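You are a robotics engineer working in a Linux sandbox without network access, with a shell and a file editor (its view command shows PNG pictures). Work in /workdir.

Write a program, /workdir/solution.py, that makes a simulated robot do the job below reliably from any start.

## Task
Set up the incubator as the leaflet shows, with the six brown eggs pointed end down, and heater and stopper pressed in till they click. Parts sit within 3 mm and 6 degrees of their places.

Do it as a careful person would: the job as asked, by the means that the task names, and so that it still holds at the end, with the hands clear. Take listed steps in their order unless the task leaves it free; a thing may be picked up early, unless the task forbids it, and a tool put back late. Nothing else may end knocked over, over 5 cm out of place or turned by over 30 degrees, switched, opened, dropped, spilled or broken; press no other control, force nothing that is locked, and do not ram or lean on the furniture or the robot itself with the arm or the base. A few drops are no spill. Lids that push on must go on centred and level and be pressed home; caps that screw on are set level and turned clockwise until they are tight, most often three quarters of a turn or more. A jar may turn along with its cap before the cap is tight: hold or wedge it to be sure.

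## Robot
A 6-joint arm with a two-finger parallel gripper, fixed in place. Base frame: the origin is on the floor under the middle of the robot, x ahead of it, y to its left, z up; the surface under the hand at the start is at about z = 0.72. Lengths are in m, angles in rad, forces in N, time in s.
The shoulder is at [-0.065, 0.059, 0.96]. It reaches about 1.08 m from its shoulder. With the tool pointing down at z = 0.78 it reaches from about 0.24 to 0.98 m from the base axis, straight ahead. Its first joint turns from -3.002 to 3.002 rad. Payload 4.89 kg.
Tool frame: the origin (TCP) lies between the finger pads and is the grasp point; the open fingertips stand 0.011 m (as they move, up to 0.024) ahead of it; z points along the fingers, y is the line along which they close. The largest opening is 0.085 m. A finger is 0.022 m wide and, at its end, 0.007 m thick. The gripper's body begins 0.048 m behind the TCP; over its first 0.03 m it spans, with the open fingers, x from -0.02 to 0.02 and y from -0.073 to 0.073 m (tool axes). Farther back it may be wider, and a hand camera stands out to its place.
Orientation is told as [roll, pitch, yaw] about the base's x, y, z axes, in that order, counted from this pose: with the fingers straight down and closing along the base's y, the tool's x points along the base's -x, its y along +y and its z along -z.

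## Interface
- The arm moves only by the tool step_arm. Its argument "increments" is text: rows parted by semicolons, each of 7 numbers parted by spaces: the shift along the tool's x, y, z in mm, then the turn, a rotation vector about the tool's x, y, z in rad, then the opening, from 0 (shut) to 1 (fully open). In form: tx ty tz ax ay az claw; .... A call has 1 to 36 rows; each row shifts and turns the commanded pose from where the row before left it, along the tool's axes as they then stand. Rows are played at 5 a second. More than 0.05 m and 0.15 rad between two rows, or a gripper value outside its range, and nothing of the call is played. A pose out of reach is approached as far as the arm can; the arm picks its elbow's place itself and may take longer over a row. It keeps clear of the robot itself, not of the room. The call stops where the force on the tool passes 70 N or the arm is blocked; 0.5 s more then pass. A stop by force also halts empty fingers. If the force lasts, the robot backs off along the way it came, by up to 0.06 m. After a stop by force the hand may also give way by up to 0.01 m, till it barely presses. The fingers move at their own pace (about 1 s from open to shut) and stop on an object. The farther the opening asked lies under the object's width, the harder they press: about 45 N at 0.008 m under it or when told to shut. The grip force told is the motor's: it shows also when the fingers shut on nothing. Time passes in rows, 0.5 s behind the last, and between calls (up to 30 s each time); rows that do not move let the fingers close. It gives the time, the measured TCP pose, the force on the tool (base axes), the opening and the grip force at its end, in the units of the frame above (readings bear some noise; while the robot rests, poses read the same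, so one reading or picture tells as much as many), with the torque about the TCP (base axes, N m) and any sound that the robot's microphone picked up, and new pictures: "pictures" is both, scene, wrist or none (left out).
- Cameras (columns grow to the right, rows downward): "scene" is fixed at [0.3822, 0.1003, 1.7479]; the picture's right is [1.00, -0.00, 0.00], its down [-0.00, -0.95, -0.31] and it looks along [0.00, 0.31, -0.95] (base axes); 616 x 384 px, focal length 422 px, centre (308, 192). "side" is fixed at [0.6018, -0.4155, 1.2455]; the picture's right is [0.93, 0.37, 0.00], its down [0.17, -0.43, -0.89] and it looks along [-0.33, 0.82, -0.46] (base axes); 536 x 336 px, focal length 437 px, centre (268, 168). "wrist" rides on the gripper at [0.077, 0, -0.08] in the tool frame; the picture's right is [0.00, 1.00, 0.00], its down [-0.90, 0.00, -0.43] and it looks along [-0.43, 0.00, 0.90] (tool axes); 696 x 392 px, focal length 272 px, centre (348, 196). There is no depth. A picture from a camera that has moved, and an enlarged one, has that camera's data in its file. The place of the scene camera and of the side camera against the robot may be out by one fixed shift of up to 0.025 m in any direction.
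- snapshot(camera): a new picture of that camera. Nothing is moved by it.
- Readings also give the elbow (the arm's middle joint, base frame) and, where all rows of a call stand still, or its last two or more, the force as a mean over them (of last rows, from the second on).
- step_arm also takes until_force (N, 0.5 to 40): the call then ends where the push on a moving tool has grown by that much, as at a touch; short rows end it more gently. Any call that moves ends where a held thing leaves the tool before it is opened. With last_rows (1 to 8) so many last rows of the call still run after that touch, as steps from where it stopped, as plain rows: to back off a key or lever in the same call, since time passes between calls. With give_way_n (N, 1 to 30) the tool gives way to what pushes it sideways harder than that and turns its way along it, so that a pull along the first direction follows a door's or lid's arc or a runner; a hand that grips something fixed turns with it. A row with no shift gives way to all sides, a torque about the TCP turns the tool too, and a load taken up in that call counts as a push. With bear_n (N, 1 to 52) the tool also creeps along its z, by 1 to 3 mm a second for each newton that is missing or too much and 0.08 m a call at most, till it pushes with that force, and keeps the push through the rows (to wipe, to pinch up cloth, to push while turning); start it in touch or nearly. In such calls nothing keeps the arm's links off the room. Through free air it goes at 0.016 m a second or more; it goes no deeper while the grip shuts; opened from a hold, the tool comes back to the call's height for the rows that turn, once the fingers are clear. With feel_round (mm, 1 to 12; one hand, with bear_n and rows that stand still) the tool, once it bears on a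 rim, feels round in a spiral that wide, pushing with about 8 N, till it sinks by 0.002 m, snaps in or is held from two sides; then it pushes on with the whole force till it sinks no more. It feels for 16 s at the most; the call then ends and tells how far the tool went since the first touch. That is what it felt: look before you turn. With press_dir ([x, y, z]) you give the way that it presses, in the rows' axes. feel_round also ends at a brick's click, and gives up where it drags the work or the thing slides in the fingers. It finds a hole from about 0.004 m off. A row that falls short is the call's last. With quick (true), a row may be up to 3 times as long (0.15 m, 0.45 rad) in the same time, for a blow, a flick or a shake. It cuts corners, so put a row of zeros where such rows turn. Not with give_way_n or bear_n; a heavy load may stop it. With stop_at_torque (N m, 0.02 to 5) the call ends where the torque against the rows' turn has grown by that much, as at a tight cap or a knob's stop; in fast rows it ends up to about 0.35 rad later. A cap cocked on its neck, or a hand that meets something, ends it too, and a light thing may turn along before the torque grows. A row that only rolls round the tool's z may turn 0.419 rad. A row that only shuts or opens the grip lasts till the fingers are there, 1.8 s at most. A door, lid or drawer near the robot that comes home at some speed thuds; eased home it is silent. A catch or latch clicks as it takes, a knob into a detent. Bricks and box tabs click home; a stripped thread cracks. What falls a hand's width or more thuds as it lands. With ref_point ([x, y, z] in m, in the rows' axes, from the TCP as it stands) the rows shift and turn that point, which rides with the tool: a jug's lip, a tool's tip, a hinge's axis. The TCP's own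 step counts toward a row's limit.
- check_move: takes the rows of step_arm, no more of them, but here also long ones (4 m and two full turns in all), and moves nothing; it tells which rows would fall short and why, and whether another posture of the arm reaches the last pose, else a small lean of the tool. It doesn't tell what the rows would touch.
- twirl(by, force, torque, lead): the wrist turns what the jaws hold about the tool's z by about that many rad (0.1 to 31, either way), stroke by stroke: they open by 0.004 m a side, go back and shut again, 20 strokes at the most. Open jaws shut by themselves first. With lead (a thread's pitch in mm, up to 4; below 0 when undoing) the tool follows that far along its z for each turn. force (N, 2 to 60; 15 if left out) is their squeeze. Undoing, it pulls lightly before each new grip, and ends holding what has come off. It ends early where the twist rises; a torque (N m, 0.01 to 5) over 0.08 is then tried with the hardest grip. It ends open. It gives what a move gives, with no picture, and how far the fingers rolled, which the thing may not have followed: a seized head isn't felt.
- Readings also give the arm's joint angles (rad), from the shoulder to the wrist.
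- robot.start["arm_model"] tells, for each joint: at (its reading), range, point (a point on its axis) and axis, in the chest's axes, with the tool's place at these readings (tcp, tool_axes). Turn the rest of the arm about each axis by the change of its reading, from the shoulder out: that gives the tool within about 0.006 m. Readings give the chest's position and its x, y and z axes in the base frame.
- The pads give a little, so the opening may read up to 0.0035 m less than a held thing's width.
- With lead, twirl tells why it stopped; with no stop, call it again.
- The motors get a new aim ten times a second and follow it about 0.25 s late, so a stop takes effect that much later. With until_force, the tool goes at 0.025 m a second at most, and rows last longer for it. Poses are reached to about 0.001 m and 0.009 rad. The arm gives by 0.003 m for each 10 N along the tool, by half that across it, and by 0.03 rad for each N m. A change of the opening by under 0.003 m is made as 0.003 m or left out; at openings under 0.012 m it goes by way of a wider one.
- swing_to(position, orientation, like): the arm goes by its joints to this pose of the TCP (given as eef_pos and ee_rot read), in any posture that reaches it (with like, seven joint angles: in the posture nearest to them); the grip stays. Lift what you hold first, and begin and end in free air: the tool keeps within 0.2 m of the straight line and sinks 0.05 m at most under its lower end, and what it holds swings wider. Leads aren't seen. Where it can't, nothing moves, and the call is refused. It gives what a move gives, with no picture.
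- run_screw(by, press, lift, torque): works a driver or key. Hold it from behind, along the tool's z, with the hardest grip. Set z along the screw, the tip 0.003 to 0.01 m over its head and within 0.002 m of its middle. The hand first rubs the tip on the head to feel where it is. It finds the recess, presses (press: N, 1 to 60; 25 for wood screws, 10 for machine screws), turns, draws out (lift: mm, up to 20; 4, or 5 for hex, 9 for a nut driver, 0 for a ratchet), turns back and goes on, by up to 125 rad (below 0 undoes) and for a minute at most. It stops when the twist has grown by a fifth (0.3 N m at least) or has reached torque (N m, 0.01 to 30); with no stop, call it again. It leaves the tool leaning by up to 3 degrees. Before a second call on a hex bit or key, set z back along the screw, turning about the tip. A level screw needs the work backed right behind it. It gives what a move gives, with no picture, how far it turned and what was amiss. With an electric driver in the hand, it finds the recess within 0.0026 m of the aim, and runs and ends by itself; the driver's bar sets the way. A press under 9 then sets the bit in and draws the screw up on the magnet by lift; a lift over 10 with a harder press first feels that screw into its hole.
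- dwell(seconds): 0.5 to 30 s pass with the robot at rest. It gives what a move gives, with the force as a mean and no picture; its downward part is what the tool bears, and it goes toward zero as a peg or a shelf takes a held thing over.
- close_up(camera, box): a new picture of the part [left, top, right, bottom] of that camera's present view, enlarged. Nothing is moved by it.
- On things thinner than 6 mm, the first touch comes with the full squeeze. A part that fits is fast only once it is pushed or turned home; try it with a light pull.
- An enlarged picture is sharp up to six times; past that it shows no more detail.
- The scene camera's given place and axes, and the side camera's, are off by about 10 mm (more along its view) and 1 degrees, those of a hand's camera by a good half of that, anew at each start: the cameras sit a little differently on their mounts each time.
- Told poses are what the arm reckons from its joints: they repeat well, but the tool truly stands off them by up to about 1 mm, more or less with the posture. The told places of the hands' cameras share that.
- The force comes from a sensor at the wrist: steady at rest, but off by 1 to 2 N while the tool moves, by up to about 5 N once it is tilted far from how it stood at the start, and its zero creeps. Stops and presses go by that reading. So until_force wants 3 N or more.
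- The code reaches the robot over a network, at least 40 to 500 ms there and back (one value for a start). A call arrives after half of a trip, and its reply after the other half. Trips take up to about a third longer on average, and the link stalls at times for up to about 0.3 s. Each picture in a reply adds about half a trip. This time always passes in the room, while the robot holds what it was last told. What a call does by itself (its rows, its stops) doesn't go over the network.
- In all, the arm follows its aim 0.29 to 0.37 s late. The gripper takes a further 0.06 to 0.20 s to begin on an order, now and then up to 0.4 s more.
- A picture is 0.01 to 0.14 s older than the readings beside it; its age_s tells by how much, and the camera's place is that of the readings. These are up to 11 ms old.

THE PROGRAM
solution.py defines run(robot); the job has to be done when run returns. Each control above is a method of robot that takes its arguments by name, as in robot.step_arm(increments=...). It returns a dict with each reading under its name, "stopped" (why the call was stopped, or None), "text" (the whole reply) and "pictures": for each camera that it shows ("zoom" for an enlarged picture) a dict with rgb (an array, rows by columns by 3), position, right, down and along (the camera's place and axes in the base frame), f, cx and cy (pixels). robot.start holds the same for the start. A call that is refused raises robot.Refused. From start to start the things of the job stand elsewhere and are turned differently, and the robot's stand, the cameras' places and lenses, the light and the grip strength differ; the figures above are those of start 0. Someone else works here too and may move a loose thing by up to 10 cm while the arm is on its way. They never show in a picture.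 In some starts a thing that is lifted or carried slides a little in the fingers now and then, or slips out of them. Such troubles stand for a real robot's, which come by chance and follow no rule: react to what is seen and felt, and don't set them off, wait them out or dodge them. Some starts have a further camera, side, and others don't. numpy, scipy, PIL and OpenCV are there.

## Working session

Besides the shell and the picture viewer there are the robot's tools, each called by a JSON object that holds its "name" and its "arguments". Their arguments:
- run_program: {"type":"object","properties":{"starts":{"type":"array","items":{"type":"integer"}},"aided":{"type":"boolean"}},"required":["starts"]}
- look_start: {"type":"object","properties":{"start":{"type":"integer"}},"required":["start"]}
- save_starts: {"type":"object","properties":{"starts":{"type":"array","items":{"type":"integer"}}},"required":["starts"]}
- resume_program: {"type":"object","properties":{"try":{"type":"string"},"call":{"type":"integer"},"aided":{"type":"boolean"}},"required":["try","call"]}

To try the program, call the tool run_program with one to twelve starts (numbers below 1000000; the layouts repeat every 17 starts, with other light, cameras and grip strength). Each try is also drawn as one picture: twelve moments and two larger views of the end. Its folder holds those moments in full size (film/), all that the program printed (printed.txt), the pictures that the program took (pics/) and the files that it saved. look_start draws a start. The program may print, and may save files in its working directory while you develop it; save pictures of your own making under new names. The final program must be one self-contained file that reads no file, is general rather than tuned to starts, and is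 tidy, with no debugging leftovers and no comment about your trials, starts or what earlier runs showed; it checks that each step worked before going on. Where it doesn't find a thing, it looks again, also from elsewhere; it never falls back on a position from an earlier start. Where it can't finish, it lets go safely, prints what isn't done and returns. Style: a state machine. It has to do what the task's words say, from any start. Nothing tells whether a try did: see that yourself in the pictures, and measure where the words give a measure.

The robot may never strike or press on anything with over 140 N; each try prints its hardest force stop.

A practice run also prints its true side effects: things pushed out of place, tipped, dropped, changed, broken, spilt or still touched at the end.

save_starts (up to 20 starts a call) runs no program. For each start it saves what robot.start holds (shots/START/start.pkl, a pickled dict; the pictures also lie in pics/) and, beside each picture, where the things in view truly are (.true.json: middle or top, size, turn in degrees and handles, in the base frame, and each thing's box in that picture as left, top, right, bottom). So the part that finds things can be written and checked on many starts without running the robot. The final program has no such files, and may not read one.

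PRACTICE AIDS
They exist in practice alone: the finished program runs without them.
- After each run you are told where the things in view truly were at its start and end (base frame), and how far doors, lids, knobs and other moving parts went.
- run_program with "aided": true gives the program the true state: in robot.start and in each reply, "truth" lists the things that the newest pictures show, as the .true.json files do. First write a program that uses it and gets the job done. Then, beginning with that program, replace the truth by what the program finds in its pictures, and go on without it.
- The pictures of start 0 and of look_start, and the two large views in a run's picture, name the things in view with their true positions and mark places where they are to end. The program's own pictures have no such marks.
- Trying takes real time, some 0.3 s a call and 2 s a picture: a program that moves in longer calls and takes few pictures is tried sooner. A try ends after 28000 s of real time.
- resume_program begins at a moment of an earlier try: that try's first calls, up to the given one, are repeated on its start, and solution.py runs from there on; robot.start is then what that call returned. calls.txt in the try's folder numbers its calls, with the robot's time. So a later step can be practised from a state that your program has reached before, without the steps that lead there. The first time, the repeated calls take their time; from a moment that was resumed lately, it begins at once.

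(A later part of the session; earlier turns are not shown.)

View /workdir/runs/038_start212/film.png

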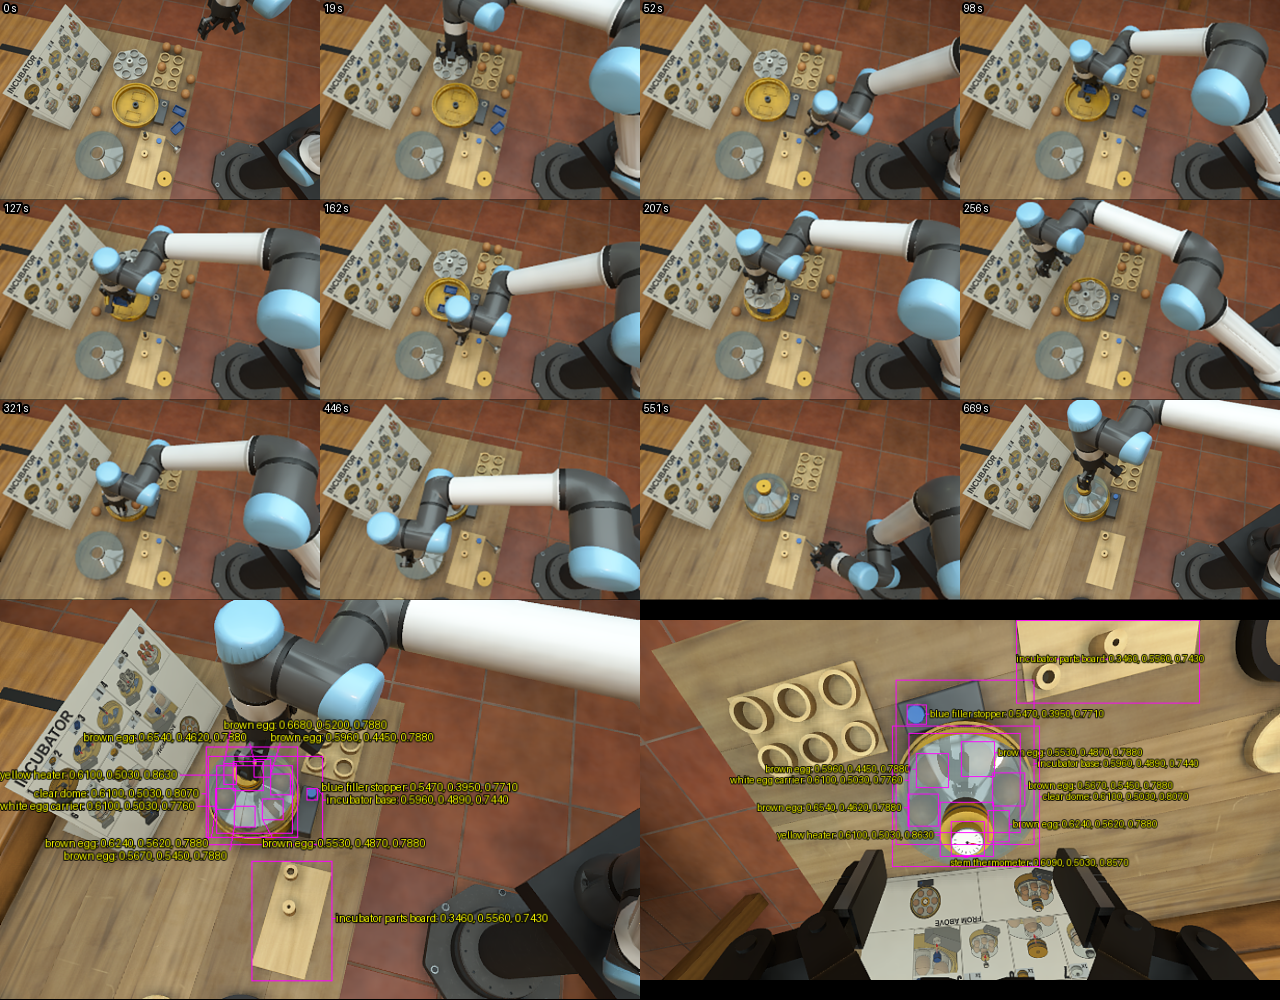

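```bash
cd /workdir && cat mk.sh && ./mk.sh final && wc -l solution.py && awk 'length>120' solution.py | wc -l && grep -n -i -E "hook|truth|debug|pickle|open\(|start [0-9]|trial|earlier run" solution.py | head -20
```

```text
#!/bin/sh
# mk.sh [final]
cd /workdir; cat src/[0-9]*.py > solution.py; [ "$1" = final ] || cat dev/hook.py >> solution.py; python3 -m py_compile solution.py && wc -l solution.py
2047 solution.py
2047 solution.py
0
```

```bash
cd /workdir && sed -n 1,520p solution.py
```

```text
"""Set up the egg incubator as its leaflet shows.

Order of work: two water pots, drive shaft, egg carrier, six eggs, dome, heater,
thermometer, filler stopper.  Each part is found by colour and outline, measured by
fitting its edges in close-ups of the hand camera, set into its seat with guarded
moves and then looked at again.

Lengths are in mm, angles in degrees and forces in N.  A pose is a 4 x 4 matrix.
"""
import re
from collections import Counter
from contextlib import suppress
from dataclasses import dataclass
from enum import Enum, auto
from functools import lru_cache
from itertools import islice, product

import cv2
import numpy as np
from numpy.linalg import inv, norm
from scipy.linalg import block_diag
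from scipy.spatial.transform import Rotation


# --------------------------------------------------------------------------- geometry

UP = np.array([0.0, 0.0, 1.0])


def sin(degrees):
    return np.sin(np.radians(degrees))


def cos(degrees):
    return np.cos(np.radians(degrees))


def wrap(degrees, period=360.0):
    return (degrees + period / 2) % period - period / 2


def bearing(vector):
    return np.degrees(np.arctan2(vector[1], vector[0]))


def unit(vectors):
    return vectors / (norm(vectors, axis=-1, keepdims=True) + 1e-12)


def pose(position=(0, 0, 0), rotation=np.eye(3)):
    matrix = np.eye(4)
    matrix[:3, :3], matrix[:3, 3] = rotation, position
    return matrix


def shift(x=0.0, y=0.0, z=0.0):
    return pose((x, y, z))


def turn(x=0.0, y=0.0, z=0.0):
    """The pose turned by this rotation vector."""
    return pose(rotation=cv2.Rodrigues(np.radians([float(x), y, z]))[0])


def turn_vector(matrix):
    return Rotation.from_matrix(matrix[:3, :3]).as_rotvec(degrees=True)


def swing(start, end):
    """The shortest turn that takes one direction into another."""
    axis = np.cross(start, end)
    angle = np.degrees(np.arctan2(norm(axis), np.dot(start, end)))
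    return turn(*(unit(axis) * angle if norm(axis) > 1e-9 else (angle, 0, 0)))


def apply(matrix, points):
    return np.asarray(points, float) @ matrix[:3, :3].T + matrix[:3, 3]


def place(matrix):
    return matrix[:3, 3]


def yaw(matrix):
    """The heading of a pose once its z axis is swung upright."""
    return bearing((swing(matrix[:3, 2], UP) @ matrix)[:3, 0])


def angle_between(a, b):
    return np.degrees(np.arccos(np.clip(np.dot(unit(a), unit(b)), -1, 1)))


def tilt(matrix):
    return angle_between(matrix[:3, 2], UP)


def levelled(matrix):
    return pose(place(matrix)) @ turn(z=yaw(matrix))


def raised(matrix, height):
    return shift(z=height) @ matrix


def circle(radius, z, centre=(0, 0), count=32, span=(0, 360)):
    angles = np.linspace(*span, count, endpoint=span != (0, 360))
    return np.c_[centre[0] + radius * cos(angles), centre[1] + radius * sin(angles), np.full(count, z)]


def segment(start, end, count=6, trim=0.15):
    return np.array(start) + np.linspace(trim, 1 - trim, count)[:, None] * (np.array(end) - start)


def polygon(corners, count=6, trim=0.15):
    return [segment(a, b, count, trim) for a, b in zip(corners, np.roll(corners, -1, axis=0))]


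def rectangle(half_x, half_y, z, centre=(0, 0)):
    return np.array([(centre[0] + i * half_x, centre[1] + j * half_y, z)
                     for i, j in ((-1, -1), (1, -1), (1, 1), (-1, 1))], float)


def hexagon(across_flats, z):
    return circle(across_flats / 2 / cos(30), z, count=6, span=(30, 330))


def ring(outer, low, high, inner=0.0, centre=(0, 0), rounding=0.0):
    """A tube or, without an inner radius, a cylinder along z."""
    return (*centre, inner or -outer - 1e3, outer, low, high, rounding)


def block(xs, ys, zs):
    return [sum(span) / 2 for span in (xs, ys, zs)] + [abs(span[1] - span[0]) / 2 for span in (xs, ys, zs)]


class Solid:
    """A body made of rings and blocks, for clearance, occlusion and silhouettes."""

    def __init__(self, rings=(), blocks=()):
        self.rings = np.array(rings, float).reshape(-1, 7)
        self.blocks = np.array(blocks, float).reshape(-1, 6)
        self.hulls = [self._ring_hull(*row) for row in self.rings]
        self.hulls += [np.vstack([rectangle(a, b, z + side * c, (x, y)) for side in (-1, 1)])
                       for x, y, z, a, b, c in self.blocks]
        self.corners = np.vstack(self.hulls)
        self.middle = (self.corners.min(0) + self.corners.max(0)) / 2
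        self.radius = norm(self.corners - self.middle, axis=1).max()

    @staticmethod
    def _ring_hull(x, y, _inner, outer, low, high, rounding):
        arcs = (0, 30, 60, 85) if rounding else (0,)
        return np.vstack([circle(outer + rounding * cos(arc), end + side * rounding * sin(arc), (x, y), 20)
                          for end, side in ((low, -1), (high, 1)) for arc in arcs])

    def distance(self, points):
        """Signed distance of points, given in the body's frame."""
        best = np.full(len(points), np.inf)
        if len(self.rings):
            x, y, inner, outer, low, high, rounding = self.rings.T
            rho = np.hypot(points[:, :1] - x, points[:, 1:2] - y)
            across = np.maximum(inner - rho, rho - outer)
            along = np.maximum(low - points[:, 2:], points[:, 2:] - high)
            outside = np.hypot(np.maximum(across, 0), np.maximum(along, 0))
            best = (outside + np.minimum(np.maximum(across, along), 0) - rounding).min(1)
        if len(self.blocks):
            x, y, z = (np.abs(points[:, k:k + 1] - self.blocks[:, k]) - self.blocks[:, k + 3] for k in range(3))
            outside = np.sqrt(np.maximum(x, 0) ** 2 + np.maximum(y, 0) ** 2 + np.maximum(z, 0) ** 2)
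            best = np.minimum(best, (outside + np.minimum(np.maximum(np.maximum(x, y), z), 0)).min(1))
        return best

    def bottom(self, at):
        return apply(at, self.corners)[:, 2].min()

    def top(self, at):
        return apply(at, self.corners)[:, 2].max()

    def apart(self, first, second):
        """How far the body's points lie apart at most in two poses."""
        return norm(apply(first, self.corners) - apply(second, self.corners), axis=1).max()


# --------------------------------------------------------------------------- the parts

LIGHTER, DARKER, ANY = 1.0, -1.0, 0.0     # how the inside of an edge differs from its outside
BLUER = np.array([-1.0, 0.0, 1.0])
UPRIGHT = np.eye(4)


@dataclass(frozen=True)
class Grip:
    """The fingers close across a part's z axis at this height, their tips reaching depth beyond it."""
    width: float
    height: float
    depth: float
    squeeze: float = 8.0        # how far under the width they are told to go
    sides: tuple = ()           # headings of the tool round the axis; none given means any
    leans: tuple = (0,)

    def tool(self, side, lean):
        """The tool's pose in the part's frame; a lean above 0 brings the camera toward the part's foot."""
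        return (shift(z=self.height) @ turn(z=side) @ turn(y=-lean) @ DOWN
                @ shift(z=self.depth - tip_length(self.width)))


@dataclass(eq=False)
class Part:
    """The shape and look of a kind of thing, in its own frame."""
    name: str
    solid: Solid
    colour: str
    bulges: list                # (points of a convex piece, sense): its silhouette is an edge
    creases: list = ()          # (curve, sense): edges that show from above
    soles: list = ()            # (curve, sense): edges that show from below
    seams: list = ()            # (curve, sense): edges that show from all round
    count: int = 1
    period: float = 0.0         # the turn about z that leaves it alike; 0 for a round part
    rests: tuple = (UPRIGHT,)   # how it stands or lies on the table as a rule
    upsets: tuple = ()          # how else it may land when it falls
    grips: tuple = ()
    hides_itself: bool = True
    level: float = 0.0          # the height at which its colour shows best as it stands, if not its middle
    border: float = 30.0        # how much of its footprint, from the outline in, tells it apart

    def edges(self, eye):
        return [*[(contour(points, eye), sense) for points, sense in self.bulges], *self.seams,
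                *[(curve, sense) for curve, sense in self.creases if eye[2] > curve[0, 2] + 10],
                *[(curve, sense) for curve, sense in self.soles if eye[2] < curve[0, 2] - 10]]


@dataclass(eq=False)
class Thing:
    """A part as it was last seen and, once it is seated, the thing that it sits in."""
    part: Part
    at: np.ndarray
    seated: bool = False
    host: "Thing" = None
    clicked: bool = False

    @property
    def middle(self):
        return apply(self.at, self.part.solid.middle)

    @property
    def body(self):
        return self.part.solid, self.at


def contour(points, eye, count=64):
    """Evenly spread points on the silhouette of a convex point set, counter-clockwise as seen."""
    local = (points - eye) @ swing(UP, unit(eye - points.mean(0)))[:3, :3]
    flat = (1000 * local[:, :2] / -local[:, 2:]).astype(np.float32)
    order = cv2.convexHull(flat, returnPoints=False).ravel()
    order = np.r_[order, order[0]]
    run = np.r_[0, np.cumsum(norm(np.diff(flat[order], axis=0), axis=1))]
    spots = (np.arange(count) + 0.5) / count * run[-1]
    return np.stack([np.interp(spots, run, points[order, k]) for k in range(3)], 1)


def lathe(*profile):
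    return np.vstack([circle(radius, z, count=48) for radius, z in profile])


def rim(outer, inner, z, centre=(0, 0), count=24):
    """The two edges of a ring's bright top."""
    return [(circle(outer, z, centre, count), LIGHTER), (circle(inner, z, centre, count), DARKER)]


def sides(corners, sense, count=6):
    return [(line, sense) for line in polygon(corners, count)]


def lying(angle, height):
    """A part tipped over by an angle, with its foot at this height."""
    return shift(z=height) @ turn(y=angle)


POT_SEATS = [(-48.0, 0.0), (48.0, 0.0)]
FILLER_NECK = (30.0, -122.0)
CUPS = [(60 * cos(angle), 60 * sin(angle)) for angle in range(0, 360, 60)]
STAND_RINGS = [(x, y) for x in (-66, 0, 66) for y in (-33, 33)]
DIAL_TICKS, DIAL_GAP, DIAL_NEEDLE = range(-30, 211, 20), range(230, 311, 20), 153.5
SHAFT_POST, SPARE_POST = (85.0, 28.0), (11.2, 10.6)
ANY_LEAN = tuple(range(-170, 181, 10))

BASE = Part(
    "base", colour="yellow", period=360,
    solid=Solid([ring(100, 0, 12), ring(100, 0, 37, 86), ring(100, 0, 46, 96), ring(13, 0, 36, 6.5),
                 ring(11.1, 30, 48, 8.1, FILLER_NECK)],
                [block((-55, 55), (-140, -100), (0, 39))]),
    bulges=[],
    creases=[*rim(100, 95.9, 46, count=72), (circle(85.7, 37, count=72), DARKER), (circle(13, 36.2, count=24), ANY),
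             *sides(hexagon(12.5, 36.2), DARKER, 3), *rim(11.1, 8.1, 48, FILLER_NECK),
             *[edge for seat in POT_SEATS for edge in sides(rectangle(20.55, 31.55, 18.3, seat), LIGHTER)],
             *[edge for seat in POT_SEATS for edge in sides(rectangle(18, 29, 18.3, seat), DARKER)]])

BASE_WALL = Part("base's wall", colour="yellow", solid=Solid([ring(100, 0, 46)]), level=40, border=14, bulges=[])

POT = Part(
    "water pot", colour="blue", count=2, period=180,
    solid=Solid(blocks=[block((-17, 17), (-28, 28), (0, 21))]),
    bulges=[(np.vstack([circle(radius, z, corner[:2], 16) for corner in rectangle(13.05, 23.95, 0)
                        for radius, z in ((3.4, 0.2), (3.9, 20.8))]), BLUER)],
    creases=sides(rectangle(15.2, 26.15, 20.95), DARKER),
    upsets=(lying(90, 17), lying(180, 21)),
    grips=(Grip(55.7, 15, 6, 3, (0, 180)), Grip(33.9, 15, 6, 3, (90, 270)),
           Grip(55.7, 17, 3.5, 3, (0, 180)), Grip(33.9, 17, 3.5, 3, (90, 270)),
           Grip(55.7, 15, 4, 3, (0, 180), ANY_LEAN), Grip(55.7, 8, 4, 3, (0, 180), ANY_LEAN)))

SHAFT = Part(
    "drive shaft", colour="black", period=60,
    solid=Solid([ring(6, 0, 70)]),
    bulges=[(np.vstack([hexagon(9.1, 0), hexagon(11.9, 2), hexagon(11.9, 68), hexagon(9.1, 70)]), DARKER)],
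    creases=sides(hexagon(9.1, 70), LIGHTER, 4),
    rests=(shift(z=6),), upsets=(lying(90, 6),), level=56,
    grips=(Grip(11.9, 54, 16, 8, tuple(range(30, 360, 60))),
           Grip(13.2, 54, -0.5, 8, tuple(range(0, 360, 60)), (-60, 60))))

CARRIER = Part(
    "egg carrier", colour="white", period=60,
    solid=Solid([ring(83, 0, 4), ring(15, 0, 40, 6.5), *[ring(21.6, 0, 20, 18.5, cup) for cup in CUPS]]),
    bulges=[],
    creases=[(circle(83, 4, count=60), LIGHTER), (circle(15, 40, count=24), LIGHTER),
             *sides(hexagon(12.25, 40), DARKER, 3), *[edge for cup in CUPS for edge in rim(21.6, 18.5, 20, cup)]],
    level=8, grips=(Grip(27, 27, 13, sides=tuple(range(30, 360, 60))),))      # its hub grips like a hexagon

EGG = Part(
    "egg", colour="brown", count=6,
    solid=Solid([ring(0, 22, 34, rounding=20.8)]), hides_itself=False,
    bulges=[(lathe(*[(20.76 * sin(t) * (1 - 0.12 * cos(t)), max(0, 26.65 - 28.32 * cos(t)))
                     for t in range(5, 180, 5)]), ANY)],
    rests=(UPRIGHT, lying(81, 16)), upsets=(lying(180, 55),),
    grips=(Grip(41.6, 30, 12, 6.5, leans=ANY_LEAN), Grip(41.6, 30, 6, 6.5, leans=ANY_LEAN)))

DOME = Part(
    "dome", colour="grey",
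    solid=Solid([ring(93, 0, 63), ring(78, 0, 70), ring(55, 0, 77), ring(36, 0, 83), ring(26.2, 0, 100)]),
    hides_itself=False, bulges=[],
    creases=[(circle(93, 62, count=72), ANY), *[(circle(radius, 99.8, count=40), ANY) for radius in (26.15, 21.4)]],
    grips=(Grip(52.4, 93.5, 6.5),))

HEATER = Part(
    "heater", colour="yellow",
    solid=Solid([ring(28, 10, 32), ring(21, 0, 10)]),
    bulges=[(lathe((28, 10), (28, 32)), ANY)],
    creases=[(circle(28, 32, count=48), LIGHTER), (circle(5, 32, count=16), DARKER)],
    soles=[(circle(21, 0), DARKER)],
    upsets=(lying(90, 28), lying(180, 32)),
    grips=(Grip(56, 22, 10), Grip(56, 19, 6, leans=ANY_LEAN)))

THERMOMETER = Part(
    "thermometer", colour="white",
    solid=Solid([ring(17, 58, 72), ring(3, 0, 58)]),
    bulges=[(lathe((16, 58), (17, 59), (17, 71), (16, 72)), ANY), (lathe((1.5, 0), (3, 4), (3, 58)), ANY)],
    creases=[(circle(16, 72), ANY)], seams=[(circle(17, 59), ANY), (circle(17, 71), ANY)],
    rests=(lying(90, 17), lying(76, 2.2)), upsets=(lying(180, 72),),
    grips=(Grip(34, 65, 8, leans=ANY_LEAN), Grip(34, 65, 4, leans=ANY_LEAN),
           Grip(6, 42, 5, 3, leans=ANY_LEAN), Grip(6, 26, 5, 3, leans=ANY_LEAN)))

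STOPPER = Part(
    "stopper", colour="blue",
    solid=Solid([ring(11, 8, 21), ring(8, 0, 8)]),
    bulges=[(lathe((11, 8), (11, 20), (10, 21)), BLUER)],
    creases=[(circle(10, 21, count=24), ANY)],
    soles=[(circle(7.5, 0, count=24), DARKER)],
    rests=(UPRIGHT, lying(60, 5.5)), upsets=(lying(90, 11), lying(180, 21)),
    grips=(Grip(22, 15.5, 6, leans=ANY_LEAN), Grip(22, 14, 3, leans=ANY_LEAN), Grip(22, 11, 2, leans=ANY_LEAN)))

BOARD = Part(
    "parts board", colour="pale", period=180, level=6, border=10,
    solid=Solid([ring(15, 0, 30, 7.5, SHAFT_POST), ring(13, 0, 45.5, 3.6, SPARE_POST)],
                [block((-110, 110), (-55, 55), (0, 6))]),
    bulges=[],
    creases=[*sides(rectangle(110, 55, 6), LIGHTER, 16), (circle(15, 30, SHAFT_POST, 20), ANY),
             *rim(13, 3.6, 45.5, SPARE_POST, 16)])

STAND = Part(
    "egg stand", colour="pale", period=180, level=8, border=6,
    solid=Solid([ring(24, 0, 24, 18.5, centre) for centre in STAND_RINGS], [block((-95, 95), (-62.5, 62.5), (0, 8))]),
    bulges=[],
    creases=[*sides(rectangle(95, 62.5, 8), LIGHTER, 12),
             *[edge for centre in STAND_RINGS for edge in rim(24, 18.5, 24, centre, 20)]])

HOOP = Part("iron hoop", colour="grey", solid=Solid([ring(76.5, 0, 20, 60)]), level=20, border=15,
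            bulges=[], creases=[(circle(76.5, 20), ANY), (circle(60, 20), ANY)])

LEAFLET = Part("leaflet", colour="grey", period=360, solid=Solid(blocks=[block((-210, 210), (0, 5), (0, 325))]),
               rests=(turn(x=-33),), level=2, bulges=[], creases=[(segment((-210, 0, 1), (210, 0, 1), 40, 0.02), ANY)])


@dataclass(frozen=True, eq=False)
class Step:
    """A step of the leaflet: a part goes into seats of its host, entering them by depth."""
    part: Part
    host: Part
    seats: list
    depth: float
    short: float = 0.0          # how far above its seat it may be let go
    clicks: bool = False
    reviews: tuple = ()         # the parts to look over from all sides once the step is done


STEPS = (Step(POT, BASE, [shift(*seat, 12) for seat in POT_SEATS], depth=6.5, short=2),
         Step(SHAFT, BASE, [shift(z=16)], depth=20),
         Step(CARRIER, SHAFT, [shift(z=20.8)], depth=50),
         Step(EGG, CARRIER, [shift(*cup, 4) for cup in CUPS], depth=16, short=4, reviews=(EGG,)),
         Step(DOME, BASE, [shift(z=37)], depth=9),
         Step(HEATER, DOME, [shift(z=90.3)], depth=10, short=1, clicks=True),
         Step(THERMOMETER, HEATER, [shift(z=-26.4)], depth=58, short=14),
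         Step(STOPPER, BASE, [shift(*FILLER_NECK, 40)], depth=8, short=3, clicks=True,
              reviews=(DOME, HEATER, THERMOMETER, STOPPER)))
STEP_OF = {step.part: step for step in STEPS}


# ------------------------------------------------------------------------ arm and hand

DOWN = turn(y=180)          # the tool's axes with the fingers straight down, at zero yaw
FULL_OPENING = 85.0
FINGER_LINK = 57.15
GIVE = 0.3                  # how far the arm gives along the tool for each newton


def tip_length(opening):
    """How far the fingertips stand ahead of the TCP; the fingers move on an arc."""
    return FINGER_LINK * np.sqrt(1 - (opening / 2 / FINGER_LINK - sin(5.5)) ** 2) - 32.6


def finger_blocks(opening):
    half, tip = opening / 2, tip_length(opening)
    elbow = 63 + 0.13 * opening
    slabs = [(11, half, half + 7, tip - 7, tip), (11, half, half + 13.5, tip - 39, tip - 7),
             (14, half, half + 22, tip - 45, tip - 39), (15, half, half + 32, tip - 55, tip - 45),
             (18, half, (half + 32 + elbow) / 2 + 3, tip - 72, tip - 55), (18, 0, elbow, -100, tip - 72)]
    return [block((-x, x), (side * near, side * far), (back, front))
            for x, near, far, back, front in slabs for side in (-1, 1)]


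@lru_cache(maxsize=None)
def gripper(opening):
    """The hand as the camera on it sees it, for an opening in whole mm."""
    return Solid(blocks=finger_blocks(opening) + [block((-20, 20), (-35, 35), (-100, -48))])


@lru_cache(maxsize=None)
def gripper_skin(opening):
    """Points on the fingers, the body and the camera, in the tool's frame."""
    points = [circle(42, z, count=16) for z in range(-240, -80, 20)]
    camera = block((45, 100), (-25, 25), (-115, -72))
    for x, y, z, a, b, c in [*gripper(opening).blocks, camera]:
        pitch = 5.6 if z > -20 else 13
        axes = [np.linspace(-half, half, int(np.ceil(2 * half / pitch)) + 1) for half in (a, b, c)]
        grid = np.stack(np.meshgrid(*axes), -1).reshape(-1, 3)
        points.append(grid[(np.abs(grid) > np.array([a, b, c]) - 1e-6).sum(1) >= (1 if z > -20 else 2)] + (x, y, z))
    return np.vstack(points)


class Arm:
    """Closed-form postures of the arm, from the model that the robot tells."""

    def __init__(self, start):
        model = start["arm_model"]
        points = 1000 * (np.array(model["point"]) + start["chest position"])
        tcp = 1000 * (np.array(model["tcp"]) + start["chest position"])
        left, roll = unit(np.array(model["axis"][1])), unit(np.array(model["axis"][6]))
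        wrist = points[6] + roll * np.dot(points[5] - points[6], roll)

        def in_plane(vector):
            return norm(vector - left * np.dot(vector, left))

        self.shoulder = points[0]
        self.stretch = in_plane(points[3] - points[1]) + in_plane(points[4] - points[3])
        self.wrist_link = in_plane(wrist - points[4])
        self.wrist_offset = np.dot(wrist - points[4], left)
        self.side = np.dot(wrist - self.shoulder, left)
        self.tool_length = norm(tcp - wrist)

    def heading(self, point):
        """The first joint's angle that brings the wrist to this point."""
        ray = (point - self.shoulder)[:2]
        return bearing(ray) - np.degrees(np.arcsin(min(1.0, self.side / norm(ray))))

    def posture(self, tool):
        """The wrist's joints, and the strain of the posture: 0 is easy, over 1 not to be had."""
        wrist = place(tool) - self.tool_length * tool[:3, 2]
        heading = self.heading(wrist)
        left = np.array([-sin(heading), cos(heading), 0])
        link = unit(np.cross(tool[:3, 2], left))
        joint = wrist - self.wrist_link * link
        span = norm(joint - self.side * left - self.shoulder)
        twist = self.lean_and_twist(tool)[1] - self.heading(place(tool))
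        roll = twist + wrap(-bearing((-np.dot(link, tool[:3, 0]), np.dot(link, tool[:3, 1]))) - twist)
        strain = max(0.0, (span - self.stretch + 40) / 37, (260 - span) / 70, (abs(roll) - 110) / 57,
                     (abs(angle_between(tool[:3, 2], left) - 90) - 45) / 25)
        return np.array([wrist, joint, joint - self.wrist_offset * left]), strain

    def lean_and_twist(self, tool):
        """The tool's lean from upright and its yaw, counted so that the last joint stays in range."""
        lean = swing(-UP, tool[:3, 2])
        heading = self.heading(place(tool))
        return turn_vector(lean), heading + wrap(bearing((inv(lean) @ tool @ DOWN)[:3, 0]) - heading)

    def line(self, start, end, step, angle=7.5):
        """Poses along the straight way from start (left out) to end."""
        (lean_0, twist_0), (lean_1, twist_1) = self.lean_and_twist(start), self.lean_and_twist(end)
        turning = np.hypot(norm(lean_1 - lean_0), twist_1 - twist_0) + 0.3 * norm(lean_1 - lean_0)
        count = int(max(1, np.ceil(norm(place(end) - place(start)) / step), np.ceil(turning / angle)))
        return [pose(place(start) + share * (place(end) - place(start)))
                @ turn(*(lean_0 + share * (lean_1 - lean_0))) @ turn(z=twist_0 + share * (twist_1 - twist_0)) @ DOWN
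                for share in np.arange(1, count + 1) / count]


class Motion(Enum):
    ARRIVED = "the move is done"
    TOUCHED = "the hand met something"
    SHORT = "a pose was out of reach"
    LOST = "the part has slipped out of the fingers"


class Hand:
    """Moves the tool to absolute poses and keeps its latest readings."""
```

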